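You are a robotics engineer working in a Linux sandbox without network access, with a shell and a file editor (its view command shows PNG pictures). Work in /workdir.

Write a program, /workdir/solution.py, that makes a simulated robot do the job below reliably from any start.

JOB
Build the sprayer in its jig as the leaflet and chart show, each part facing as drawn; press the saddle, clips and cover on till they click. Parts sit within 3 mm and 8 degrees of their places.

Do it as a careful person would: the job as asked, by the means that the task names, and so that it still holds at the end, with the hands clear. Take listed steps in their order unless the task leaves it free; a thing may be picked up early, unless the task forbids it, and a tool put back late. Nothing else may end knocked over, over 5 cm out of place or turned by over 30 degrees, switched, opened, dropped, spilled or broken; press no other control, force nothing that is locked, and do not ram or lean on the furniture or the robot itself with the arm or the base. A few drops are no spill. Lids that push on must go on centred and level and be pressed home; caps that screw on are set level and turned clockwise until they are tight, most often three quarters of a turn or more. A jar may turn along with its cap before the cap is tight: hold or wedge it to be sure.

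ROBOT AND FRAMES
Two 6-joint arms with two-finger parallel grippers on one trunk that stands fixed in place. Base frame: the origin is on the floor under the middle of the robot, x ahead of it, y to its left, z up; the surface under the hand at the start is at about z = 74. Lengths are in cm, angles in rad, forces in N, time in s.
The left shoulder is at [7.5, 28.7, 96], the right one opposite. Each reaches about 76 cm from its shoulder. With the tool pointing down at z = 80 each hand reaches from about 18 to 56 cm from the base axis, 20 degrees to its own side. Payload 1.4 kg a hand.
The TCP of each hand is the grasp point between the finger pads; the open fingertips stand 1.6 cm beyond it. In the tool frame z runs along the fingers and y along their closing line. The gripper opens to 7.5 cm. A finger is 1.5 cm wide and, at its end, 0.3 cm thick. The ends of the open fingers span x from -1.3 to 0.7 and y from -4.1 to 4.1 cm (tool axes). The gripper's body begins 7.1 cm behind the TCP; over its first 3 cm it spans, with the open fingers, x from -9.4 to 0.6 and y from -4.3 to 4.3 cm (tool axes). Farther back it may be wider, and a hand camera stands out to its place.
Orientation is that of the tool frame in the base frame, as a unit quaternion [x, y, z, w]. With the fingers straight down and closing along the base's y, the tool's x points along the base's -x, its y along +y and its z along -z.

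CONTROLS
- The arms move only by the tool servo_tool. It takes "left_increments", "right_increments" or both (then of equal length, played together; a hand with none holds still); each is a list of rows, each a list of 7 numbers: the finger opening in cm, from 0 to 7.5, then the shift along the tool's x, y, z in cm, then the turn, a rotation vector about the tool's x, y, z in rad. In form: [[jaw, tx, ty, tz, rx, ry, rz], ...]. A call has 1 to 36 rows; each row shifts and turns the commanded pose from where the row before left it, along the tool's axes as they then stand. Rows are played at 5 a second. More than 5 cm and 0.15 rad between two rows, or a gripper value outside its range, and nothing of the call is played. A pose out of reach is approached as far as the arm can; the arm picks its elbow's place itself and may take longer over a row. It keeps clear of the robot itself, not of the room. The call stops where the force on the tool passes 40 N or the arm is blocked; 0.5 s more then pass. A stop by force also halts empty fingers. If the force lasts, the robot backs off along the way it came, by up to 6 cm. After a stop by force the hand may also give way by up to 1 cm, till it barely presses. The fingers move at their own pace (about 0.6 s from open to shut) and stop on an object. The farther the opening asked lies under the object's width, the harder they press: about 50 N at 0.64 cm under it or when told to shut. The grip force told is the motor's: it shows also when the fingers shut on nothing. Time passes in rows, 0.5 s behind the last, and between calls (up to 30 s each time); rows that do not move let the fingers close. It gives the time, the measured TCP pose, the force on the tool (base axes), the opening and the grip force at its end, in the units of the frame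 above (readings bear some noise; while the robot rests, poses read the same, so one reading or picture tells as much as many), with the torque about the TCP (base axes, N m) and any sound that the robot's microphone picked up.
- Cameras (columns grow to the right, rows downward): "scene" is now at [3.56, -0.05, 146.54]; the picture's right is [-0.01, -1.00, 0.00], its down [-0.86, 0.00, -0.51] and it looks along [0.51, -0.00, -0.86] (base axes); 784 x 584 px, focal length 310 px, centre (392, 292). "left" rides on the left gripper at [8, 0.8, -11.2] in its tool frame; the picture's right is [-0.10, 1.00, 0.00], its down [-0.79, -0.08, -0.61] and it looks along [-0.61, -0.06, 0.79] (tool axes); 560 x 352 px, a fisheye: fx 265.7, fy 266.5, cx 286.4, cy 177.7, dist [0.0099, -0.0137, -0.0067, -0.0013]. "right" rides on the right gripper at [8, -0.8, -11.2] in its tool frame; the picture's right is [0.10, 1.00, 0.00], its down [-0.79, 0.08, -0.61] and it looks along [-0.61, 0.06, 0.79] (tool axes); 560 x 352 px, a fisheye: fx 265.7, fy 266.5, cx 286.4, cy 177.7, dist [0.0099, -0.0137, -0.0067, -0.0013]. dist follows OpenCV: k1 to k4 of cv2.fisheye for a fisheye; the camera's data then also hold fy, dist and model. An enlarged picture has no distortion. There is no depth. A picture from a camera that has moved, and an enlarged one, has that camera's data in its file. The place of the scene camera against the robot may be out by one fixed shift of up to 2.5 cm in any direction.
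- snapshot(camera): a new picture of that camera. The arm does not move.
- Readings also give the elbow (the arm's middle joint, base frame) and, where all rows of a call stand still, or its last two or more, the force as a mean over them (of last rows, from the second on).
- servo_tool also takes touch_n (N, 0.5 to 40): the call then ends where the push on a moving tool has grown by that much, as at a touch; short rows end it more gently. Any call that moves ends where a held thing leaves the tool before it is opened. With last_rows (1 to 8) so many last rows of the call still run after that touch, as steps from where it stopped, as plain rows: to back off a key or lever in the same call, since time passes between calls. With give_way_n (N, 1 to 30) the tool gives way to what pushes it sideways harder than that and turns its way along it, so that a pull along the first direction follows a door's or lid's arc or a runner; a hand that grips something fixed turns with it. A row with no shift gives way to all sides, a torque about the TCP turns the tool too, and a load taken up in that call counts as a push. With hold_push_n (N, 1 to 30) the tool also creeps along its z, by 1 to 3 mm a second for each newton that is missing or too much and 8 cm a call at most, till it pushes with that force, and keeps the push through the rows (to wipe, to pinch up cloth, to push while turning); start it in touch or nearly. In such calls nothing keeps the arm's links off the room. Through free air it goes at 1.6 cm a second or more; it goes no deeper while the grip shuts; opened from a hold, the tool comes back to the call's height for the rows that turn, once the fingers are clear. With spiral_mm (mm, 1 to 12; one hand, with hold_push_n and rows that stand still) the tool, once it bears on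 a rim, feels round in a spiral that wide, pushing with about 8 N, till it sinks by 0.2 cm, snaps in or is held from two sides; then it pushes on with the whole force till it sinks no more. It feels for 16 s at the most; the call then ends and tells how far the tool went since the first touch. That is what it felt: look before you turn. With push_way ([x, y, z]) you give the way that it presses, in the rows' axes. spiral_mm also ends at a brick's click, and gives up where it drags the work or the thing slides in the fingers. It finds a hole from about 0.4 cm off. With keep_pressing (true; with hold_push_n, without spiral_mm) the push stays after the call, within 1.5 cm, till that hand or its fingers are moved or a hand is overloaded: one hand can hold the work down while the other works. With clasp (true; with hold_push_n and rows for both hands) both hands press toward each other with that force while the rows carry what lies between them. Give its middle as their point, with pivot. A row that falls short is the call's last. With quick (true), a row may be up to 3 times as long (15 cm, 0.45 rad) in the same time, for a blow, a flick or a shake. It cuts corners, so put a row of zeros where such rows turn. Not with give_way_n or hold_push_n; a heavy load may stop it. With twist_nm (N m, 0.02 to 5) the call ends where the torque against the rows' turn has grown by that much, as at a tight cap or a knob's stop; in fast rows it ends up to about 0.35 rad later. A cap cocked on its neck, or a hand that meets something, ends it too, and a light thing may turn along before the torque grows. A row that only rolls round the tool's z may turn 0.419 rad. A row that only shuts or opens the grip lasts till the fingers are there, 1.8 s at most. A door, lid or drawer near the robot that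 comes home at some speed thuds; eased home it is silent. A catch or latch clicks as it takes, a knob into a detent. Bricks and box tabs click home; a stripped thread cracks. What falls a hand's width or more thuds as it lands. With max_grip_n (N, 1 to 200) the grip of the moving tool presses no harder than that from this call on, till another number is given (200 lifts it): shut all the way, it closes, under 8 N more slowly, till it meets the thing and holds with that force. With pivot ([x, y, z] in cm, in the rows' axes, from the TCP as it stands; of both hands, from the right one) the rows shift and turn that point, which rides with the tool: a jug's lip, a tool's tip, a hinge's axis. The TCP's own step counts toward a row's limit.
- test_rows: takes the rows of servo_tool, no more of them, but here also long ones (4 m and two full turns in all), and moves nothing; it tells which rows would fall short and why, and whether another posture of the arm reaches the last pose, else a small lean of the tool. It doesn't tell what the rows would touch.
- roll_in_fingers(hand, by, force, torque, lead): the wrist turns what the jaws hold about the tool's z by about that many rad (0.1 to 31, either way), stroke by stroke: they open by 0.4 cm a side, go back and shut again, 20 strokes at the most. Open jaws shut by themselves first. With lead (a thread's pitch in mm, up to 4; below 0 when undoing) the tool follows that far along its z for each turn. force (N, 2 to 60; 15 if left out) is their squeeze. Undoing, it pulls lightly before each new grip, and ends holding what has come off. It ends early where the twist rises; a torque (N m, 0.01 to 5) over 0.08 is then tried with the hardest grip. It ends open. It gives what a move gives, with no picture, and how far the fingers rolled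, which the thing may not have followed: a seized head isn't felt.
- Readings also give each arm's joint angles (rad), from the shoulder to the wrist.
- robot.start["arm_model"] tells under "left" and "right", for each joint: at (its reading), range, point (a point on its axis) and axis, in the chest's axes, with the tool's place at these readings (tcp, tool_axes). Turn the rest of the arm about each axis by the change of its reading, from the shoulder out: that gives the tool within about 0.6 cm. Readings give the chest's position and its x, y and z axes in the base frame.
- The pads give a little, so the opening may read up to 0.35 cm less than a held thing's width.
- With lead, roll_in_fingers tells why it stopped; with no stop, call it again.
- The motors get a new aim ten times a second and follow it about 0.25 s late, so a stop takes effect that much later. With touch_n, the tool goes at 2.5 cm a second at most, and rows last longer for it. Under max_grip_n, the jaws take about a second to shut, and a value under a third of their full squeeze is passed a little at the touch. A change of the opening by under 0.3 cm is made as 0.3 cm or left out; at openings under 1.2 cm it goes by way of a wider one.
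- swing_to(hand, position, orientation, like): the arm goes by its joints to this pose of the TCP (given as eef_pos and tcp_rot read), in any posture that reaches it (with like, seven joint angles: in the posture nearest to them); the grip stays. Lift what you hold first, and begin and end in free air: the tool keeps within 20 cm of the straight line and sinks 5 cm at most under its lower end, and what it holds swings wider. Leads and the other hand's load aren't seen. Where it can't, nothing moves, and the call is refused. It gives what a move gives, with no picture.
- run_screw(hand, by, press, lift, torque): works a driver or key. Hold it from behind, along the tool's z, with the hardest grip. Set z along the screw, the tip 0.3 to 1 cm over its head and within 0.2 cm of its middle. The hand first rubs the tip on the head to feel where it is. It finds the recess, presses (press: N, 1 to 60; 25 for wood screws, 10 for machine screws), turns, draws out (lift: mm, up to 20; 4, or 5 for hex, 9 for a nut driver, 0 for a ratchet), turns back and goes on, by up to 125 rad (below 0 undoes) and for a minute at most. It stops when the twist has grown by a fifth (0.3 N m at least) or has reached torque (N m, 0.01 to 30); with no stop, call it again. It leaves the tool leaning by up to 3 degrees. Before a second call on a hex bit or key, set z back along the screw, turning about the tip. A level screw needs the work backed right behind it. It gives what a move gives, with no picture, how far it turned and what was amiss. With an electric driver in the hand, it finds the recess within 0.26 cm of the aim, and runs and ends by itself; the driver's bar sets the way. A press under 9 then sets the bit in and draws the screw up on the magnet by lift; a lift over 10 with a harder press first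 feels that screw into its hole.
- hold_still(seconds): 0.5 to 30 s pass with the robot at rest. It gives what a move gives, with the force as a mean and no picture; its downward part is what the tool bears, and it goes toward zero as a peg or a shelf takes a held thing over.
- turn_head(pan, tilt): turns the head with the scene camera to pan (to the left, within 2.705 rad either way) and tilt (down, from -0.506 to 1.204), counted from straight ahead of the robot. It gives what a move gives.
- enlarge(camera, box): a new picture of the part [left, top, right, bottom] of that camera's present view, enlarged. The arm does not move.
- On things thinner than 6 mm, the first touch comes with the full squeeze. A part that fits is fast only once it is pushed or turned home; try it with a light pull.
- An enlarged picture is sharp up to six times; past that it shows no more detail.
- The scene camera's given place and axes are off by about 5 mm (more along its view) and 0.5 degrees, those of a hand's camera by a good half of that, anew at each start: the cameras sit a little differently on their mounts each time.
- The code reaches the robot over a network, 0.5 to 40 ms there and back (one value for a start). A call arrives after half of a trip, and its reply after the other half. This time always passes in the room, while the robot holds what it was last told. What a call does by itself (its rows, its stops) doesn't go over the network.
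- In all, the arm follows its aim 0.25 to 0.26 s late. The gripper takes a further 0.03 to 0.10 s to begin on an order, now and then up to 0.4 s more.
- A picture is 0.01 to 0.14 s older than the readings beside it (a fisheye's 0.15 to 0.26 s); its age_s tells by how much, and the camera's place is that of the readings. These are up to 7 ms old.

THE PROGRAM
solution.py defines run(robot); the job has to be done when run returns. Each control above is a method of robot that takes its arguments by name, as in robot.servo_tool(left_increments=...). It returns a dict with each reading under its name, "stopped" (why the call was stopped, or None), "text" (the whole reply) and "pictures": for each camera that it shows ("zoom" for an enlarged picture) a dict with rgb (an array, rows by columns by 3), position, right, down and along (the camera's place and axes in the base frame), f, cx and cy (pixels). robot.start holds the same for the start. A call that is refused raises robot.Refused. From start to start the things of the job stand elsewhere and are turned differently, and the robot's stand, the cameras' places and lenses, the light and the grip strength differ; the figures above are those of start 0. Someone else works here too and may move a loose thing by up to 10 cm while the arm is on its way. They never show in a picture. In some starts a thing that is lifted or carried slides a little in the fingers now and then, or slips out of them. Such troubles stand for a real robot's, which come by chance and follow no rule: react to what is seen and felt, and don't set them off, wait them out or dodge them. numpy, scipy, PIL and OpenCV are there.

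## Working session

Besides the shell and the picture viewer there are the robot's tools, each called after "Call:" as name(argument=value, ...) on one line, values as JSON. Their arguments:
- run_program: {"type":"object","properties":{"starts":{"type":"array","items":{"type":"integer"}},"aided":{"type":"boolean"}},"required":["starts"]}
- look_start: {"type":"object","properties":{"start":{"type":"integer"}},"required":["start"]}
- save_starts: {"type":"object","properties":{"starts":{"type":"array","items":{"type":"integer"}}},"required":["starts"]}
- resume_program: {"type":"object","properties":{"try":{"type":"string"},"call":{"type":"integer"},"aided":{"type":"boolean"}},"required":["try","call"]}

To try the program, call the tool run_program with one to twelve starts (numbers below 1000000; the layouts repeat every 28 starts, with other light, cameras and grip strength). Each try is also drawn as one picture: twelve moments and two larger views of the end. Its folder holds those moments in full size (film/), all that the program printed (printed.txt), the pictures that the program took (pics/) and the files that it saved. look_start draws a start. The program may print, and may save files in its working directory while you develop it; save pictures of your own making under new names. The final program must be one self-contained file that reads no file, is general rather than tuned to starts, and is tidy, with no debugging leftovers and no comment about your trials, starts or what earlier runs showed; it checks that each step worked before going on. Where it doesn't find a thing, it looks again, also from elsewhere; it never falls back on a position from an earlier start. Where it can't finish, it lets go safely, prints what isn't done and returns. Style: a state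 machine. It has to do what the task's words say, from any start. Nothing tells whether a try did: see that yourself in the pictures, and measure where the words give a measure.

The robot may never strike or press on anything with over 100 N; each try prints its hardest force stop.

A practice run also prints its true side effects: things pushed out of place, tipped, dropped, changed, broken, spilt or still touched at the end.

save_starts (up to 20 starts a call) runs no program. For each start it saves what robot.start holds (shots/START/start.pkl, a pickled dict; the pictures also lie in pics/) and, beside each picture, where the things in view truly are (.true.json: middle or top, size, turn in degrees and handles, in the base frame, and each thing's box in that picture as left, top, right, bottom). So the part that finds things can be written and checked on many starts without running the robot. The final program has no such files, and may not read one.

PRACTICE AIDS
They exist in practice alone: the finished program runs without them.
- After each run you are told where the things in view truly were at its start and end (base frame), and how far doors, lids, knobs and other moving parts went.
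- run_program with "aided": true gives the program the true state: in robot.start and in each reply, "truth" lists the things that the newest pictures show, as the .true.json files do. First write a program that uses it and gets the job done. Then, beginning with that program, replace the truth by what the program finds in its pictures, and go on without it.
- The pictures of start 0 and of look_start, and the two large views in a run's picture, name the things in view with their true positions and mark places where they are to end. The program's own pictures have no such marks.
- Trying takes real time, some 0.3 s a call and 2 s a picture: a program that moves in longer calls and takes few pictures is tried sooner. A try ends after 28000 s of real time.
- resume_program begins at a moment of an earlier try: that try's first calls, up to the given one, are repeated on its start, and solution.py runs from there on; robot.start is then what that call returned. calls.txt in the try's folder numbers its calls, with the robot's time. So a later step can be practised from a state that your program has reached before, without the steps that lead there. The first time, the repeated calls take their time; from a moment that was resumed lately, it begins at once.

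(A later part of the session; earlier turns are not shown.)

```bash
cd /workdir; cat src/e_models.py
```

```text
# ---------------------------------------------------------------- shapes of the things
# Frame of the sprayer: x from the handle to the barrel, y from the jet to the motor,
# z up from the shell's rim. Each part's own frame has these axes when it is seated.

TABLE_Z = 74.0
PLATE = 1.0
SHELL_IN_JIG = (0.02, 0.04, 2.95)
BARREL = 6.0
HANDLE_POSTS = [(2.0, 8.3), (2.0, 0.9), (-8.14, 8.31), (-8.14, 1.3)]
BARREL_POSTS = [(8.15, 10.0), (3.85, 10.0), (7.965, 1.2), (8.05, -9.8), (3.94, -9.8)]


def rounded(x, y, radius, grow=0.0):
    """Outline of a rectangle with round corners, grown on every side."""
    corners = [(x[1] - radius, y[1] - radius), (x[0] + radius, y[1] - radius),
               (x[0] + radius, y[0] + radius), (x[1] - radius, y[0] + radius)]
    angles = (np.arange(4)[:, None] + np.arange(5) / 4) * np.pi / 2
    return (np.array(corners)[:, None] + (radius + grow) * np.stack([np.cos(angles), np.sin(angles)], -1)
            ).reshape(-1, 2)


def handle_outline(grow=0.0, back=2.99):
    return rounded((-9.25, back), (0.19, 9.31), 1.36, grow)


def window_outline(grow=0.0):
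    return rounded((-7.23, 1.29), (1.70, 5.70), 0.89, grow)


def loft(loops, paint, sharp=True):
    """A closed band whose cross sections run through the loops, given as (outline, level)."""
    sections = np.stack([ring(outline, 2, level) for outline, level in loops], 1)
    return [Piece(a, b, paint, sharp=sharp) for a, b in zip(sections, np.roll(sections, -1, 0))]


def chamfered(axis, face, way, thick, span, floor, top, chamfer, paint):
    """A wall that faces against way along the axis, with a lead-in at its top."""
    profile = [(face, floor), (face + way * thick, floor), (face + way * thick, top),
               (face + way * chamfer, top), (face, top - chamfer)]
    return prism(profile, 1 - axis, *span, paint)


def guides(axis, middle, half, thick, span, floor, top):
    return [chamfered(axis, middle + way * half, way, thick, span, floor, top, 0.15, 'grey') for way in (-1, 1)]


def cradle(axis, place, half, bed, ribs, floor, top=-0.05):
    """Ribs across the axis and two end stops round a part with these half sizes."""
    thin = half[axis] < 0.5
    pieces = guides(1 - axis, place[1 - axis], half[1 - axis], 0.21,
                    about(place[axis], min(0.6, half[axis] + 0.21)), floor, -0.4)
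    for rib in ribs:
        spans = [about(place[axis], half[axis]), about(rib, 0.205)]
        pieces += guides(axis, place[axis], half[axis], 0.21 if thin else 0.3, spans[1], floor, top)
        pieces.append(box(spans[axis], spans[1 - axis], (floor, bed), 'grey'))
    return pieces


def ledges(axis, place, reach, bed, floor, top):
    """The two pockets that take the legs of a clip whose width lies along the axis."""
    pieces = []
    for way in (-1, 1):
        spans = [about(place[axis], 0.657), sorted(place[1 - axis] + way * np.array(reach))]
        pieces += guides(axis, place[axis], 0.657, 0.25, spans[1], floor, top)
        pieces.append(box(spans[axis], spans[1 - axis], (floor, bed), 'grey'))
    return pieces


SEATS = {'water pump': (BARREL, 2.053, 0.14), 'pump motor': (BARREL, 6.706, 0.04),
         'inlet valve': (BARREL, -5.994, 0.29), 'inline filter': (BARREL, -2.294, 0.045),
         'brass jet': (BARREL, -9.551, 0.047), 'lamp board': (BARREL, -7.947, 0.05),
         'trigger switch': (2.143, 4.003, 0.27), 'battery cell': (-3.276, 7.509, 0.25),
         'charging board': (-8.09, 4.702, 0.0), 'control board': (-3.022, 0.768, 0.0),
         'far cell clip': (-1.77, 7.509, 0.6), 'near cell clip': (-4.778, 7.509, 0.6),
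         'motor saddle': (BARREL, 6.706, 0.64), 'vented cover': (0, 0, 0)}


def shell_solid():
    deep, floor = -2.3, -1.64
    pieces = [rod(1.42, 0, 2.13, 2.89, 'grey', (-6.02, 0.05), bevel=0.1),
              prism(circle(0.3, (-6.02, 0.05), 8), 0, 1.6, 2.13, 'grey', sharp=False)]
    for way in (-1, 1):
        end = [(3.25, 0), (8.75, 0), (8.5, -1.2), (7.2, -2.2), (4.8, -2.2), (3.5, -1.2)]
        pieces += [box(sorted(BARREL + way * np.array([2.75, 3.05])), (-11.1, 11.1), (-0.5, 0), 'grey'),
                   box(sorted(BARREL + way * np.array([3.05, 3.25])), (-0.24, 9.38), (-0.5, 0), 'grey'),
                   prism(end, 1, *sorted((way * 10.7, way * 11.1)), 'grey')]
    for a in np.arange(8) * np.pi / 8:
        section = [(BARREL + r * math.cos(t), -0.45 - (r - 1.0) * math.sin(t))
                   for r, t in ((2.75, a), (3.05, a), (3.05, a + np.pi / 8), (2.75, a + np.pi / 8))]
        pieces.append(prism(section, 1, -11.1, 11.1, 'grey', sharp=False))
    for outer, inner, low in ((handle_outline(), handle_outline(-0.31), floor),
                              (window_outline(0.31), window_outline(), -1.95)):
        pieces += loft([(outer, low), (outer, 0), (inner, 0), (inner, low)], 'grey')
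    pieces += loft([(handle_outline(-0.2), -1.95), (handle_outline(), floor), (window_outline(0.1), floor),
                    (window_outline(0.1), -1.95)], 'grey', sharp=False)
    for outside, inside, way in ((0.19, 0.5, 1), (9.31, 9.0, -1)):
        pieces += [box((1.4, 2.9), sorted((outside, inside)), (floor, 0), 'grey'),
                   prism([(2.9, inside), (1.9, inside), (2.9, inside + way)], 2, floor, 0, 'grey', sharp=False)]
    for posts, top in ((BARREL_POSTS, 1.165), (HANDLE_POSTS, 1.05)):
        pieces += [rod(0.265, 2, -1.5, top, 'grey', at, sides=12) for at in posts]
    pieces += cradle(0, SEATS['pump motor'], (1.387, 2.136), -1.31, (8.307, 5.104), deep)
    pieces += cradle(0, SEATS['water pump'], (1.336, 1.784), -1.16, (3.252, 1.851), deep)
    pieces += cradle(0, SEATS['inline filter'], (0.935, 1.63), -0.855, (-1.196, -3.39), deep)
    pieces += cradle(0, SEATS['inlet valve'], (0.937, 1.136), -0.76, (-5.243, -6.746), deep)
    pieces += cradle(0, SEATS['brass jet'], (0.835, 0.836), -0.753, (-9.149,), deep)
    pieces += cradle(1, SEATS['lamp board'], (1.738, 0.113), -1.55, (4.546, 7.454), deep)
    pieces += cradle(1, SEATS['battery cell'], (3.294, 0.938), -0.653, (-0.368, -6.184), floor, top=0.26)
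    pieces += cradle(0, SEATS['trigger switch'], (0.354, 1.435), -0.75, (5.0, 3.0), floor)
    pieces += cradle(1, SEATS['control board'], (3.548, 0.113), -1.3, (0.187, -6.231), floor)
    pieces += cradle(0, SEATS['charging board'], (0.113, 2.04), -1.3, (6.41, 3.0), floor)
    for name in ('far cell clip', 'near cell clip'):
        pieces += ledges(0, SEATS[name], (0.956, 1.416), -0.25, floor, 0.15)
    return Solid(pieces + ledges(1, SEATS['motor saddle'], (1.416, 1.877), -0.36, deep, 0.05))


def cover_solid():
    pieces = []
    for radius, top, span in ((3.05, 2.53, (-11.1, 11.1)), (3.25, 2.75, (-0.24, 9.38))):
        dome = [(BARREL + radius * math.cos(a), 0.7 + (top - 0.7) * math.sin(a)) for a in np.linspace(0, np.pi, 17)]
        pieces.append(prism([(BARREL + radius, 0)] + dome + [(BARREL - radius, 0)], 1, *span, 'white'))
    edge = [(0, 0)] + [(0.26 * (1 - math.cos(a)), 1.68 + 0.26 * math.sin(a)) for a in np.linspace(0, np.pi / 2, 4)]
    pieces += loft([(handle_outline(-inset, 4.5), z) for inset, z in edge]
                   + [(window_outline(inset), z) for inset, z in edge[::-1]], 'white')
    return Solid(pieces + [rod(0.32, 2, 1.93, 1.944, 'any', at, sides=12) for at in HANDLE_POSTS])


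def jig_solid():
    blocks = [(0, 9.348, 1, (5.04, 8.05)), (0, 9.237, 1, (-10.28, -8.05)), (0, 2.823, -1, (-10.28, -8.05)),
              (1, 9.426, 1, (-5.01, -1.5)), (1, 0.156, -1, (-5.01, -1.5)), (0, -9.293, -1, (3.03, 6.55))]
    pads = [((-8.84, -7.63), (1.02, 8.57), 1.0), ((4.83, 7.25), (8.05, 9.06), 0.38),
            ((4.83, 7.25), (0.51, 2.53), 0.28), ((4.83, 7.25), (-9.57, -8.56), 0.38)]
    return Solid([box((-11.25, 11.25), (-13.1, 13.1), (-PLATE, 0), 'grey', bevel=0.1)]
                 + [chamfered(axis, face, way, 1.25, span, 0, 2.82, 0.4, 'blue') for axis, face, way, span in blocks]
                 + [box(x, y, (0, height), 'blue') for x, y, height in pads])


def kitting_board(rails, slots):
    """A board with pairs of rails, as (axis, place, half gap, half length, height), and slots."""
    for axis, place, reach in slots:
        for way in (-1, 1):
            rails = rails + [(axis, np.add(place, way * reach * np.eye(2)[1 - axis]), 0.11, 0.25, 1.1)]
    pieces = [box((-5.5, 5.5), (-12.5, 12.5), (-0.8, 0), 'grey', bevel=0.08)]
    for axis, place, gap, length, height in rails:
        for way in (-1, 1):
            spans = [sorted(place[axis] + way * np.array([gap, gap + 0.25])), about(place[1 - axis], length)]
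            pieces.append(box(spans[axis], spans[1 - axis], (0, height), 'grey'))
    return Solid(pieces)


def arch(axis, outer, inner, half_height, paint):
    """A clip or saddle whose legs stand apart along the axis."""
    bar = half_height - 0.25
    outlines = [rectangle((-outer, outer), (bar, half_height))]
    for way in (-1, 1):
        outlines.append([(way * outer, bar), (way * outer, -half_height), (way * (inner + 0.135), -half_height),
                         (way * inner, 0.21 - half_height), (way * inner, bar)])
    return [prism(outline, 1 - axis, -0.6, 0.6, paint) for outline in outlines]


def banded(radius, axis, levels, paints):
    return [rod(radius, axis, lo, hi, paint, bevel=0.06 * (lo == levels[0] or hi == levels[-1]))
            for lo, hi, paint in zip(levels, levels[1:], paints)]


Pad = namedtuple('Pad', 'axis span patches')


def pad(axis, half_width, *patches):
    """Two opposite faces that the fingers may hold, with their patches in the other two coordinates."""
    return Pad(axis, (-half_width, half_width), patches)


class Kind:
    """What is known of a sort of part: its shape, where to hold it, its symmetry and how it can lie."""

    def __init__(self, pieces, paint, pads, entry, round_axis=None, two_way=False, snaps=False,
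                 weight_at=(0, 0, 0)):
        self.solid = pieces if isinstance(pieces, Solid) else Solid(pieces)
        self.paint, self.pads, self.entry = PAINT[paint], pads, entry
        self.round_axis, self.snaps = round_axis, snaps
        self.weight_at = np.array(weight_at, float)
        self.reach = np.linalg.norm(self.solid.corners, axis=1).max()
        self.large = self.reach > 8
        rolls = np.eye(3)[None] if round_axis is None else spin(round_axis, np.arange(24) * np.pi / 12)
        self.twins = pose(np.concatenate([rolls, rolls @ rz(np.pi)]) if two_way else rolls)
        downs = []
        for down in (-EZ,) if self.large else (-EZ, EZ, -EX, EX, -EY, EY):
            if not any((self.twins[:, :3, :3] @ down @ other > 0.99).any() for other in downs):
                downs.append(down)
        self.lies = [aligning(down, -EZ) for down in downs]

    def lying(self, rot, at=(0, 0, 0)):
        """The pose with this turn in which the part's lowest corner is as high as the point."""
        return pose(rot, at - EZ * (self.solid.corners @ rot[2]).min())

    @functools.cache
    def ways_to_lie(self):
        """All poses on a level surface that look different, in steps of 15 degrees."""
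        poses = []
        for lie, yaw in itertools.product(self.lies, np.arange(24) * np.pi / 12):
            T = self.lying(rz(yaw) @ lie)
            looks = (T @ self.twins)[:, :3, :3]
            if all((looks * other[:3, :3]).sum((1, 2)).max() < 2.99 for other in poses):
                poses.append(T)
        return poses

    def nearest_twin(self, T, other):
        """The pose that looks like T and is turned least from the other."""
        twins = T @ self.twins
        T = twins[(twins[:, :3, :3] * other[:3, :3]).sum((1, 2)).argmax()]
        if self.round_axis is None:
            return T
        axis = self.round_axis
        return pose(aligning(other[:3, axis], T[:3, axis]) @ other[:3, :3], T[:3, 3])

    def apart(self, T, other):
        """Distance and angle between two poses of the part."""
        T = self.nearest_twin(T, other)
        return norm(T[:3, 3] - other[:3, 3]), norm(rotvec(T @ inv(other)))

    def levelled(self, T):
        """The nearest pose in which the part lies on a face, and the angle to it."""
        if self.round_axis is None:
            ups = np.vstack([T[:3, :3].T, -T[:3, :3].T])
        else:
            axis = T[:3, self.round_axis]
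            ups = unit([axis, -axis, EZ - axis * axis[2]])
        up = ups[ups[:, 2].argmax()]
        return pose(aligning(up, EZ) @ T[:3, :3], T[:3, 3]), angle_between(up, EZ)


def square(u, v):
    return (-u, u), (-v, v)


def arch_pads(axis, outer, inner, half_height):
    legs = [(sorted((way * inner, way * outer)), (-half_height, half_height)) for way in (-1, 1)]
    return [pad(axis, outer, square(0.6, half_height)),
            pad(1 - axis, 0.6, ((-outer, outer), (half_height - 0.25, half_height)), *legs)]


def handle_pads(z):
    return [Pad(1, (0.19, 1.70), [((-6.3, 0.4), z)]), Pad(1, (5.70, 9.31), [((-6.3, 0.4), z)]),
            Pad(0, (-9.25, -7.23), [((2.6, 4.8), z)])]


PUMP = Kind([box((-1.29, 1.29), (-0.78, 1.75), (-1.3, 1.3), 'black', bevel=0.15),
             box((-1.29, 1.29), (-1.75, -0.78), (-1.3, 1.3), 'cream', bevel=0.15),
             rod(0.3, 1, -2.29, -1.75, 'cream', (0, -0.11), bevel=0.04, sides=16),
             box((-0.19, 0.19), (0.465, 1.465), (1.3, 1.305), 'white'),
             prism([(-0.64, 0.465), (0.64, 0.465), (0, -0.4)], 2, 1.3, 1.305, 'white')],
            'black', [pad(1, 1.75, square(1.15, 1.15)), pad(0, 1.3, square(1.6, 1.15)),
                      pad(2, 1.3, square(1.15, 1.6))], entry=1.11)
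MOTOR = Kind(banded(1.35, 1, (-2.1, 1.46, 2.1), ('silver', 'red'))
             + [rod(0.35, 1, -2.77, -2.1, 'brass', bevel=0.04, sides=16)],
             'red', [pad(0, 1.35, square(2.0, 0)), pad(1, 2.1, square(1.2, 0.5), square(0.5, 1.2), square(0.9, 0.9))],
             entry=0.91, round_axis=1)
VALVE = Kind([box((-0.9, 0.9), (-1.1, 1.1), (-1.05, 1.05), 'green', bevel=0.13),
              rod(0.35, 0, -2.42, -0.9, 'green', (0, -0.05), bevel=0.05, sides=16)],
             'green', [pad(1, 1.1, square(0.8, 0.95)), pad(0, 0.9, square(1.0, 0.95)), pad(2, 1.05, square(0.8, 1.0))],
             entry=0.71)
FILTER = Kind(banded(0.9, 1, (-1.6, -1.41, -1.11, 1.11, 1.41, 1.6), ('orange', 'white') * 2 + ('orange',)),
              'orange', [pad(0, 0.9, square(1.5, 0)), pad(1, 1.6, square(0.8, 0.3), square(0.3, 0.8), square(0.6, 0.6))],
              entry=0.45, round_axis=1, two_way=True)
JET = Kind(banded(0.8, 1, (-0.8, 0.8), ('brass',))
           + [Piece(ring(circle(0.5, sides=16), 1, -0.8), ring(circle(0.25, sides=16), 1, -1.1), 'black')],
           'brass', [pad(0, 0.8, square(0.75, 0)), Pad(1, (-1.1, 0.8), [square(0.2, 0.2)])], entry=0.36, round_axis=1)
LAMP = Kind([box((-1.7, 1.7), (-0.08, 0.08), (-1.6, 1.6), 'navy')]
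            + [box(about(0.88 * math.cos(a), 0.18), (-0.26, -0.08), about(0.88 * math.sin(a), 0.16), 'cream', bevel=0.03)
               for a in np.arange(6) * np.pi / 3],
            'navy', [pad(1, 0.08, square(1.7, 1.6)), pad(0, 1.7, square(0, 1.6))], entry=1.5)
SWITCH = Kind([box((-0.31, 0.31), (-1.4, 1.4), (-1.02, 1.02), 'black', bevel=0.06),
               box((-0.21, 0.21), (-0.3, 0.3), (1.02, 1.28), 'red', bevel=0.05)],
              'black', [pad(0, 0.31, square(1.35, 1.0)), pad(1, 1.4, square(0.25, 1.0))], entry=0.71, two_way=True)
CELL = Kind(banded(0.9, 0, (-3.25, 2.0, 3.13, 3.25), ('purple', 'red', 'purple'))
            + [prism(circle(0.78, sides=12), 0, -3.255, 3.255, 'any', sharp=False)],
            'purple', [pad(1, 0.9, square(3.1, 0)), pad(0, 3.25, square(0.8, 0.3), square(0.3, 0.8), square(0.6, 0.6))],
            entry=0.3, round_axis=0)
CHARGER = Kind([box((-0.08, 0.08), (-2, 2), (-1.3, 1.3), 'red'),
                box((-0.39, -0.08), (-0.45, 0.45), (0.02, 0.77), 'silver', bevel=0.03),
                box((-0.22, -0.08), (0.81, 1.2), (0.28, 0.74), 'black')],
               'red', [pad(0, 0.08, square(2.0, 1.3)), pad(1, 2.0, square(0, 1.3))], entry=1.25)
CONTROL = Kind([box((-3.5, 3.5), (-0.08, 0.08), (-1.3, 1.3), 'green'),
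                box((0.61, 1.81), (0.08, 0.3), (-0.16, 0.86), 'black', bevel=0.02),
                box((-1.36, -0.67), (0.08, 0.34), (-0.12, 0.52), 'silver', bevel=0.03),
                box((-2.38, -1.88), (0.08, 0.355), (-0.15, 0.49), 'cream', bevel=0.02)],
               'green', [pad(1, 0.08, square(3.5, 1.3))], entry=1.25)
CLIP = Kind(arch(1, 1.35, 0.95, 0.85, 'teal'), 'teal', arch_pads(1, 1.35, 0.95, 0.85),
            entry=0.4, two_way=True, snaps=True, weight_at=(0, 0, 0.2))
SADDLE = Kind(arch(0, 1.8, 1.45, 1.0, 'yellow'), 'yellow', arch_pads(0, 1.8, 1.45, 1.0),
              entry=0.41, two_way=True, snaps=True, weight_at=(0, 0, 0.3))
SHELL = Kind(shell_solid(), 'grey', handle_pads((-1.6, 0)), entry=2.1, weight_at=(3.0, 1.7, -1.0))
COVER = Kind(cover_solid(), 'white', handle_pads((0, 1.68)), entry=1.17, snaps=True, weight_at=(3.0, 1.7, 1.3))

LEAFLET = [('lower shell', SHELL), ('water pump', PUMP), ('pump motor', MOTOR), ('inlet valve', VALVE),
           ('inline filter', FILTER), ('brass jet', JET), ('lamp board', LAMP), ('trigger switch', SWITCH),
           ('battery cell', CELL), ('charging board', CHARGER), ('control board', CONTROL),
           ('far cell clip', CLIP), ('near cell clip', CLIP), ('motor saddle', SADDLE), ('vented cover', COVER)]

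TABLE = Solid([box((-100, 200), (-200, 200), (TABLE_Z - 4, TABLE_Z), 'table', sharp=False)])
JIG = jig_solid()
KITTING_BOARDS = {
    1: kitting_board([(0, (2.6, 8.05), 1.12, 1.45, 0.5), (0, (2.6, -8.5), 0.82, 1.1, 0.4),
                      (0, (-2.6, -3.0), 0.75, 0.56, 0.4)], [(1, (-2.6, 2.5), 1.45)]),
    -1: kitting_board([(1, (0, 9.8), 0.82, 2.3, 0.4), (0, (2.6, -8.5), 0.38, 1.0, 0.8)],
                      [(1, (0, 4.6), 3.2), (0, (2.6, -1.5), 1.7)])}

# ---------------------------------------------------------------- shape of a hand, in the tool's frame

# Cross sections of a finger: z, back and front edge in x, inner and outer face from the jaw line.
FINGER = np.array([(1.58, -0.58, 0.56, 0.0, 0.23), (-1.2, -3.1, 0.58, 0.03, 0.68), (-3.6, -5.35, 0.6, 0.12, 1.62),
                   (-4.5, -6.5, 0.6, 0.15, 2.0), (-5.3, -9.4, 0.6, 0.2, 2.3), (-7.1, -9.4, 0.6, 0.2, 2.5)])


def finger_at(z, column):
    return np.interp(z, FINGER[::-1, 0], FINGER[::-1, column])


def hand_solid(gap):
    pieces = []
    for way in (-1, 1):
        rings = [[(x, way * (gap / 2 + y), z) for x, y in rectangle((back, front), (inner, outer))]
                 for z, back, front, inner, outer in FINGER]
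        pieces += [Piece(a, b, 'hand', bevel=0.06, sharp=a[0][2] > -2) for a, b in zip(rings, rings[1:])]
    return Solid(pieces + [box((-9.4, 0.7), (-4.6, 4.6), (-10, -6.7), 'hand', sharp=False)])


def camera_mount(side):
    right, along = unit([-0.098 * side, 0.995, 0]), unit([-0.609, -0.06 * side, 0.791])
    return pose(np.stack([right, np.cross(along, right), along], 1), (8, 0.8 * side, -11.18))


def finger_points():
    """Points over the front part of one finger, with y counted from the jaw line."""
    points = []
    for z in np.r_[np.arange(1.6, 0, -0.15), np.arange(0, -4.6, -0.35)]:
        back, front, outer = finger_at(z, 1) - 0.03, finger_at(z, 2) + 0.04, finger_at(z, 4) + 0.04
        across = np.linspace(back, front, 2 + int((front - back) / (0.15 if z > 1.5 else 0.45 if z > -1 else 0.9)))
        points += [(x, outer, z) for x in across] + [(x, 0.0, z) for x in (across if z > 1.5 else (back, front))]
        if z < 0:
            points += [(x, outer / 2, z) for x in (back, front)]
    return np.array(points)


def body_points(side):
    """Points round the gripper's body, the wrist and the camera."""
    palm = [(x, y, z) for x in np.linspace(-9.4, 0.6, 5) for y in np.linspace(-4.5, 4.5, 5) for z in (-7.0, -9.5)
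            if z > -8 or abs(y) > 4 or x in (-9.4, 0.6)]
    heels = [(x, y, z) for x, z in ((-9.4, -5.3), (-7.5, -4.8)) for y in np.linspace(-3.5, 3.5, 5)]
    wrist = [(x, y, z) for z, radius in ((-13, 3.2), (-18, 5.0), (-23, 5.0)) for x, y in circle(radius, (-4.4, 0), 6)]
    cube = apply(camera_mount(side), list(itertools.product((-1.4, 1.4), (-1.4, 1.4), (-2.9, 0))))
    return np.vstack([palm, heels, wrist, cube, [(x, 0.4 * side, -12.5) for x in (2, 5)]])


FINGER_POINTS = finger_points()
BODY_POINTS = {side: body_points(side) for side in (1, -1)}
```

```bash
cd /workdir; cat src/f_finder.py src/g_bench.py
```

```text
# ---------------------------------------------------------------- height maps

class Relief:
    """The height of some things over a grid in the base frame."""
    CELL = 0.1
    LOW, HIGH = np.array([10.0, -80.0]), np.array([95.0, 80.0])

    def __init__(self, things=()):
        self.height = np.full(np.round((self.HIGH - self.LOW) / self.CELL).astype(int), TABLE_Z, np.float32)
        self.grown = {}
        for solid, T in things:
            for piece in solid.pieces:
                self.add(piece, T)

    def add(self, piece, T):
        corners = apply(T, piece.corners)
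        low, high = self.cells(corners.min(0)), self.cells(corners.max(0)) + 1
        x, y = ((np.arange(low[i], high[i]) * self.CELL + self.LOW[i]).astype(np.float32) for i in (0, 1))
        normals = piece.normals @ T[:3, :3].T
        top, bottom = corners[:, 2].max(), -1e3
        for (a, b, c), d in zip(normals.tolist(), (piece.offsets + normals @ T[:3, 3] + 0.02).tolist()):
            level = (d - a * x[:, None] - b * y) / (c if abs(c) > 1e-3 else math.copysign(1e-3, c))
            top, bottom = (top, np.maximum(bottom, level)) if math.copysign(1, c) < 0 else (np.minimum(top, level), bottom)
        patch = self.height[low[0]:high[0], low[1]:high[1]]
        np.maximum(patch, np.where(top >= bottom, top, 0), out=patch)

    def cells(self, points):
        index = np.rint((points[..., :2] - self.LOW) / self.CELL).astype(int)
        return np.clip(index, 0, np.array(self.height.shape) - 1)

    def under(self, points, margin=0.0):
        """The greatest height within a margin of each point; the least, for a margin below zero."""
        if margin and margin not in self.grown:
            side = 2 * round(abs(margin) / self.CELL) + 1
            shape = cv2.getStructuringElement(cv2.MORPH_ELLIPSE if side < 16 else cv2.MORPH_RECT, (side, side))
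            self.grown[margin] = (cv2.dilate if margin > 0 else cv2.erode)(self.height, shape)
        index = self.cells(points)
        return self.grown.get(margin, self.height)[index[..., 0], index[..., 1]]

    def sunk(self, points, margin=0.0):
        """How deep the deepest of each set of points lies under the surface."""
        return (self.under(points, margin) - points[..., 2]).max(-1)


# ---------------------------------------------------------------- finding the large things

class Plan:
    """A view redrawn as a map of the table's top."""
    CELL = 0.4

    def __init__(self, view, level=TABLE_Z + 0.8):
        self.x, self.y = (np.arange(Relief.LOW[i], Relief.HIGH[i], self.CELL) for i in (0, 1))
        self.view, self.level = view, level
        points = np.stack([*np.meshgrid(self.x, self.y, indexing='ij'), np.full((len(self.x), len(self.y)), level)], -1)
        small = view.whole(5.5)
        pixels = small.project(points)
        self.seen = small.shows(pixels, 0)
        self.colours = small.colours(pixels)
        u, v = chroma(self.colours)
        self.table = self.seen & (likeness(self.colours, PAINT['table']) > 0.3) & (v > 0.12)
        self.plain = (self.seen & (np.hypot(u, v) < 0.22) & (self.colours.mean(2) > 0.16)).astype(np.float32)

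    def cells(self, points):
        return (points[..., :2] - Relief.LOW) / self.CELL

    def cover(self, mask, solid, T, value=1):
        """Paints what a thing hides of the map."""
        for piece in solid.pieces:
            flat = self.cells(self.view.on_level(self.view.project(apply(T, piece.corners)), self.level))
            cv2.fillConvexPoly(mask, cv2.convexHull(np.rint(flat[:, ::-1] * 8).astype(np.int32)), value, shift=3)
        return mask

    def guesses(self, solid, z, yaws, taken, count):
        """The poses, best first, in which a solid's outline fits a plain patch that is not yet taken."""
        half = math.ceil(np.linalg.norm(solid.corners[:, :2], axis=1).max() / self.CELL) + 5
        evidence = np.where(taken, 0, np.where(self.table, -1, self.plain)).astype(np.float32)
        body = np.where(taken, -1, evidence).astype(np.float32)
        upright = np.zeros((2 * half + 1, 2 * half + 1), np.float32)
        for piece in solid.pieces:
            flat = np.rint((piece.corners[:, 1::-1] / self.CELL + half) * 8).astype(np.int32)
            cv2.fillConvexPoly(upright, cv2.convexHull(flat), 1, shift=3)
        found = []
        for yaw in yaws:
            inside = cv2.warpAffine(upright, cv2.getRotationMatrix2D((half, half), yaw / DEG, 1), upright.shape)
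            border = cv2.dilate(inside, np.ones((7, 7))) - inside
            score = (cv2.filter2D(body, -1, inside / inside.sum()) - cv2.filter2D(evidence, -1, border / border.sum()))
            for _ in range(2):
                i, j = np.unravel_index(score.argmax(), score.shape)
                found.append((score[i, j], pose(rz(yaw), (self.x[i], self.y[j], z))))
                score[max(0, i - 20):i + 20, max(0, j - 20):j + 20] = -9
        chosen = []
        for score, T in sorted(found, key=lambda f: -f[0]):
            if score > 0.6 and all(norm(T[:3, 3] - S[:3, 3]) > 4 or T[:3, 0] @ S[:3, 0] < 0.95 for S in chosen):
                chosen.append(T)
        return chosen[:count]

    def find(self, solid, z, yaws, taken, others, info):
        """Fits, best first, of a large thing that lies on the table."""
        fits = []
        for T in self.guesses(solid, z, yaws, taken, 4):
            view = self.view.around(apply(T, solid.middle), solid.radius + 3)
            view.others = others
            rough = fit_pose(solid, T, [view], info, reach=0.8, search=2.5, most=350)
            fits.append(fit_pose(solid, rough.T, [view], info, reach=0.3, mean=T, most=500))
        return sorted(fits, key=lambda fit: -fit.score)


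# ---------------------------------------------------------------- finding the small parts

def spots(view, paint, where):
    """The places, clearest first, at which a view of about 10 pixels a cm shows a patch of this paint."""
    mask = (likeness(view.smooth(0.8), paint) > 0.55).astype(np.float32)
    share = cv2.GaussianBlur(mask, (0, 0), 4.5) + 0.2 * cv2.GaussianBlur(mask, (0, 0), 12)
    rows, columns = np.nonzero((share > 0.2) & (share == cv2.dilate(share, np.ones((15, 15)))))
    order = np.argsort(-share[rows, columns])
    points = view.on_level(np.c_[columns, rows][order], TABLE_Z + 1.3)
    return points[where(points)]


class Patch:
    """A small picture of a place, and how much better than the background each paint explains it."""

    def __init__(self, kind, view, point, span=2.0):
        self.kind, self.solid = kind, kind.solid
        self.view = view = view.around(point, span * kind.reach + 0.3, 88)
        self.rays = view.rays(view.pixels())
        _, behind, _ = cast(view.others, view.T[:3, 3], self.rays.reshape(-1, 3))
        behind, colours = behind.reshape(88, 88), view.smooth(0.4)
        explained = np.zeros((88, 88), np.float32)
        for paint in np.unique(behind):
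            explained[behind == paint] = likeness(colours[behind == paint], paint)
        self.likes = {paint: likeness(colours, paint).astype(np.float32)
                      for paint in set(self.solid.paints) - {PAINT['any']}}
        self.gains = {paint: np.log((0.08 + like) / (0.08 + 0.8 * explained)) for paint, like in self.likes.items()}
        self.spare = self.likes[kind.paint] * (1 - explained)

    def paints(self, T, rays):
        return cast([(self.solid, T)], self.view.T[:3, 3], rays.reshape(-1, 3))[1].reshape(rays.shape[:2])

    def slide(self, T):
        """The evidence for a pose when it is shifted to where it fits best, and the shifted pose."""
        middle = self.view.on_level(np.full(2, 43.5), T[2, 3])
        paints = self.paints(pose(T[:3, :3], middle), self.rays[22:66, 22:66])
        score = sum(cv2.matchTemplate(gain, (paints == paint).astype(np.float32), cv2.TM_CCORR)
                    for paint, gain in self.gains.items())
        row, column = np.unravel_index(score.argmax(), score.shape)
        return score[row, column], pose(T[:3, :3], self.view.on_level(np.array([column, row]) + 21.5, T[2, 3]))

    def judge(self, T):
        """The evidence for a pose, and from 0 to 1 how well the colours fit with none left over round it."""
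        paints = self.paints(T, self.rays)
        masks = {paint: paints == paint for paint in self.likes if (paints == paint).any()}
        if not masks:
            return 0.0, 0.0
        inside = (paints > 0).astype(np.uint8)
        border = cv2.dilate(inside, np.ones((13, 13))) > cv2.dilate(inside, np.ones((3, 3)))
        share = np.average([self.likes[paint][mask].mean() for paint, mask in masks.items()],
                           weights=[mask.sum() ** 0.7 for mask in masks.values()])
        return (sum(self.gains[paint][mask].sum() for paint, mask in masks.items()),
                share * max(0.0, 1 - 1.5 * self.spare[border].mean()))

    def likely_poses(self, ground, count):
        """The best few poses that differ clearly, each leaned as far as that helps."""
        floor = ground.under(self.view.on_level(np.full(2, 43.5), TABLE_Z + 1.5))
        trials = [self.slide(shifted(T, floor * EZ)) for T in self.kind.ways_to_lie()]
        trials.sort(key=lambda trial: -trial[0] * (1 + 0.04 * (trial[1][2, 2] > 0.7)))
        chosen = []
        for score, T in trials:
            if len(chosen) < count and score > max(30, 0.65 * trials[0][0]):
                if all(self.kind.apart(T, other)[1] > 0.7 for _, other in chosen):
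                    chosen.append((score, T))
        for score, T in chosen:
            yield T
            leaned = T
            for angle in (0.35, 0.2, 0.2):
                turned = [self.slide(pose(turn(way * angle * axis) @ leaned[:3, :3], T[:3, 3]))
                          for axis in np.eye(3) for way in (-1, 1)]
                score, leaned = max(turned + [(score, leaned)], key=lambda trial: trial[0])
            if self.kind.levelled(leaned)[1] > 0.1:
                yield leaned


def settled(solid, T, eye, ground):
    """The pose moved along the line of sight till the solid rests on the ground."""
    ray = unit(T[:3, 3] - eye)
    for _ in range(3):
        T = shifted(T, ray * ground.sunk(apply(T, solid.corners), -0.4) / ray[2])
    return T


Sighting = namedtuple('Sighting', 'quality T')


def resting_fit(kind, T, view, ground, height_error, search=0.0):
    """The part's pose near T, lying flat unless it clearly leans, and how well its edges fit."""
    solid, eye = kind.solid, view.T[:3, 3]
    T = settled(solid, T, eye, ground)
    free = fit_pose(solid, T, [view], spread((0.6, 0.6, 0.2 + height_error), 0.2), 0.35, search=search, most=300)
    T, lean = kind.levelled(free.T)
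    if lean > 0.3:
        return free
    flat = fit_pose(solid, settled(solid, T, eye, ground), [view],
                    spread((0.4, 0.4, height_error), (0.006, 0.006, 0.2)), 0.2, most=300)
    return flat if flat.score > free.score - 0.07 or lean < 0.06 else free


def sight(kind, view, point, ground, height_error, expected=None):
    """The best explanation of what lies at a point as a part of this kind; in doubt it lies upright."""
    close = view.around(point, 2 * kind.reach + 1)
    fits = [] if expected is None else [resting_fit(kind, expected, close, ground, height_error, 0.8)]
    fits += [resting_fit(kind, T, close, ground, height_error) for T in Patch(kind, view, point).likely_poses(ground, 3)]
    if not fits:
        return Sighting(0.0, None)
    patch = Patch(kind, view, max(fits, key=lambda fit: fit.score).T[:3, 3], 1.3)
    rated = []
    for fit in fits:
        evidence, agreement = patch.judge(fit.T)
        bias = (1 + 0.04 * (fit.T[2, 2] > 0.7)) * (1 - 0.03 * (kind.levelled(fit.T)[1] > 0.1))
        rated.append((max(evidence, 0) * (0.6 + 0.4 * fit.score) * bias, Sighting(fit.score * agreement, fit.T)))
    return max(rated, key=lambda entry: entry[0])[1]


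def find_parts(kinds, view, ground, where):
    """The best sighting for each of these kinds, no two in one place; None where there is none."""
    sightings, small = [], view.whole(10.5)
    for kind in dict.fromkeys(kinds):
        points = spots(small, kind.paint, where)[:40]
        ranked = sorted(((Patch(kind, view, point).spare[32:56, 32:56].mean(), point) for point in points),
                        key=lambda entry: -entry[0])
        tried = []
        for spare, point in ranked:
            if spare > 0.02 and len(tried) < 7 and all(norm(point - p) > 0.6 * kind.solid.radius for p in tried):
                tried.append(point)
                sightings.append((kind, sight(kind, view, point, ground, 0.05)))
    found, taken = [None] * len(kinds), []
    for kind, (quality, T) in sorted(sightings, key=lambda s: -s[1].quality):
        free = [i for i, other in enumerate(kinds) if other is kind and found[i] is None]
        if free and quality > 0.15 and not any(overlap(kind.solid, T, *other) for other in taken):
            found[free[0]] = Sighting(quality, T)
            taken.append((kind.solid, T))
    return found


def overlap(a, A, b, B):
    """Whether two small solids would be in one place."""
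    def inside(solid, T, other, S):
        points = apply(inv(S) @ T, np.vstack([solid.middles, (solid.corners + solid.middle) / 2]))
        return (((points > other.lo - 0.1) & (points < other.hi + 0.1)).all(1)).mean() > 0.25
    return inside(a, A, b, B) or inside(b, B, a, A)


# ---------------------------------------------------------------- what is believed of the bench

ROBOT_FRONT, ROBOT_PLATE_Z = 19.5, 91.0


class Part:
    """One part of the sprayer: where it is, if that is known, and whether it is built in."""

    def __init__(self, name, kind):
        self.name, self.kind, self.solid = name, kind, kind.solid
        self.T, self.built = None, False

    def middle(self):
        return apply(self.T, self.solid.middle)


class Bench:
    """The jig, the kitting boards, the parts, and what stands behind them."""

    def __init__(self):
        self.parts = [Part(name, kind) for name, kind in LEAFLET]
        self.shell = self.parts[0]
        self.jig, self.boards = None, {}
        self.scene_camera = None
        self.top, self.walls = None, Relief().height
        self.walls[:round((ROBOT_FRONT - Relief.LOW[0]) / Relief.CELL)] = ROBOT_PLATE_Z

    def seat(self, part):
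        """The pose that a part has when it is built in."""
        shell = self.shell.T if self.shell.built else self.jig @ pose(at=SHELL_IN_JIG)
        return shell @ pose(at=SEATS.get(part.name, (0, 0, 0)))

    def things(self, but=()):
        return ([(JIG, self.jig)] * (self.jig is not None) + [(KITTING_BOARDS[side], T) for side, T in self.boards.items()]
                + [(p.solid, p.T) for p in self.parts if p.T is not None and p not in but])

    def backdrop(self, but=()):
        return [(TABLE, pose())] + self.things(but)

    def relief(self, but=(), built=()):
        """The height of everything, with some parts left out and some as if they were built in."""
        relief = Relief(self.things(but) + [(p.solid, self.seat(p)) for p in built])
        np.maximum(relief.height, self.walls, out=relief.height)
        return relief

    def ground(self):
        """What a small part can come to lie on."""
        plates = [(Solid(KITTING_BOARDS[side].pieces[:1]), T) for side, T in self.boards.items()]
        return Relief([(JIG, self.jig)] + plates + [(p.solid, p.T) for p in self.parts
                                                    if p.T is not None and (p.kind.large or p.built)])

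    def on_table(self, points):
        """How far inside the table's free top each point lies."""
        index = np.rint((points[..., :2] - Relief.LOW) / Plan.CELL).astype(int)
        index = np.clip(index, 0, np.array(self.top.shape) - 1)
        return self.top[index[..., 0], index[..., 1]]

    def find_jig(self, view):
        """Finds the jig in the scene camera's view and takes it as the measure of level and height."""
        plan = Plan(view)
        fits = plan.find(JIG, TABLE_Z + PLATE, np.arange(-30, 31, 5) * DEG, np.zeros(plan.table.shape, bool),
                         [(TABLE, pose())], spread((2, 2, 1.5), (0.01, 0.01, 0.06)))
        if not fits or fits[0].score < 0.4:
            return False
        seen = fits[0].T
        jig = moved(seen, np.r_[0, 0, 0, rotvec(aligning(seen[:3, 2], EZ))], view.T[:3, 3])
        self.jig = shifted(jig, EZ * (TABLE_Z + PLATE - jig[2, 3]))
        self.scene_camera = inv(seen) @ view.T
        return True

    def find_large(self, view):
        """Finds the loose large things and the free part of the table's top."""
        plan = Plan(view)
        self.boards = {}
        loose = [p for p in self.parts if p.kind.large and not p.built]
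        for part in loose:
            part.T = None
        taken = plan.cover(np.zeros(plan.table.shape, np.uint8), JIG, self.jig)
        for which in loose[::-1] + list(KITTING_BOARDS):
            solid = which.solid if which in loose else KITTING_BOARDS[which]
            fits = plan.find(solid, TABLE_Z - solid.lo[2], np.arange(0, 360, 6) * DEG, taken,
                             self.backdrop(), spread((1.5, 1.5, 0.3), (0.03, 0.03, 0.06)))
            if fits and fits[0].score > 0.55:
                T = settled(solid, fits[0].T, view.T[:3, 3], Relief())
                plan.cover(taken, solid, T)
                if which in loose:
                    which.T = T
                else:
                    self.boards[which] = fit_pose(solid, pose(aligning(T[:3, 2], EZ) @ T[:3, :3], (*T[:2, 3], TABLE_Z + 0.8)),
                                                  [view.around(T[:3, 3], 16)], spread((1, 1, 0.01), (1e-3, 1e-3, 0.03))).T
        if self.top is None:
            self.outline(plan.table | (taken > 0), plan)

    def outline(self, free, plan):
        """Takes the free top from a map of it; what borders on it at the back is kept clear of."""
        free = cv2.morphologyEx(free.astype(np.uint8), cv2.MORPH_CLOSE, np.ones((5, 5)))
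        free = cv2.morphologyEx(free, cv2.MORPH_OPEN, np.ones((7, 7)))
        edge = max(cv2.findContours(free, cv2.RETR_EXTERNAL, cv2.CHAIN_APPROX_SIMPLE)[0], key=cv2.contourArea)
        free = cv2.drawContours(np.zeros_like(free), [edge], -1, 1, cv2.FILLED)
        free = cv2.morphologyEx(free, cv2.MORPH_CLOSE, np.ones((17, 17)))
        self.top = cv2.distanceTransform(free, cv2.DIST_L2, 3) * plan.CELL
        behind = cv2.distanceTransform(1 - free, cv2.DIST_L2, 3) * plan.CELL * (plan.x[:, None] > 55)
        walls = (TABLE_Z + np.minimum(4 * behind, 30)).astype(np.float32)
        self.walls = np.maximum(self.walls, cv2.resize(walls, self.walls.shape[::-1]))

    def find_small(self, view, parts):
        """Looks for these small parts in a view; those that it doesn't show are left unknown."""
        for part in parts:
            part.T = None
        view.others = self.backdrop()
        kinds = [part.kind for part in parts]
        for part, seen in zip(parts, find_parts(kinds, view, self.ground(), lambda p: self.on_table(p) > 0)):
            part.T = seen and seen.T

    def survey(self, view):
        view.T = self.jig @ self.scene_camera
        small = [p for p in self.parts if not p.kind.large and not p.built]
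        for part in small:
            part.T = None
        self.find_large(view)
        self.find_small(view, small)
```

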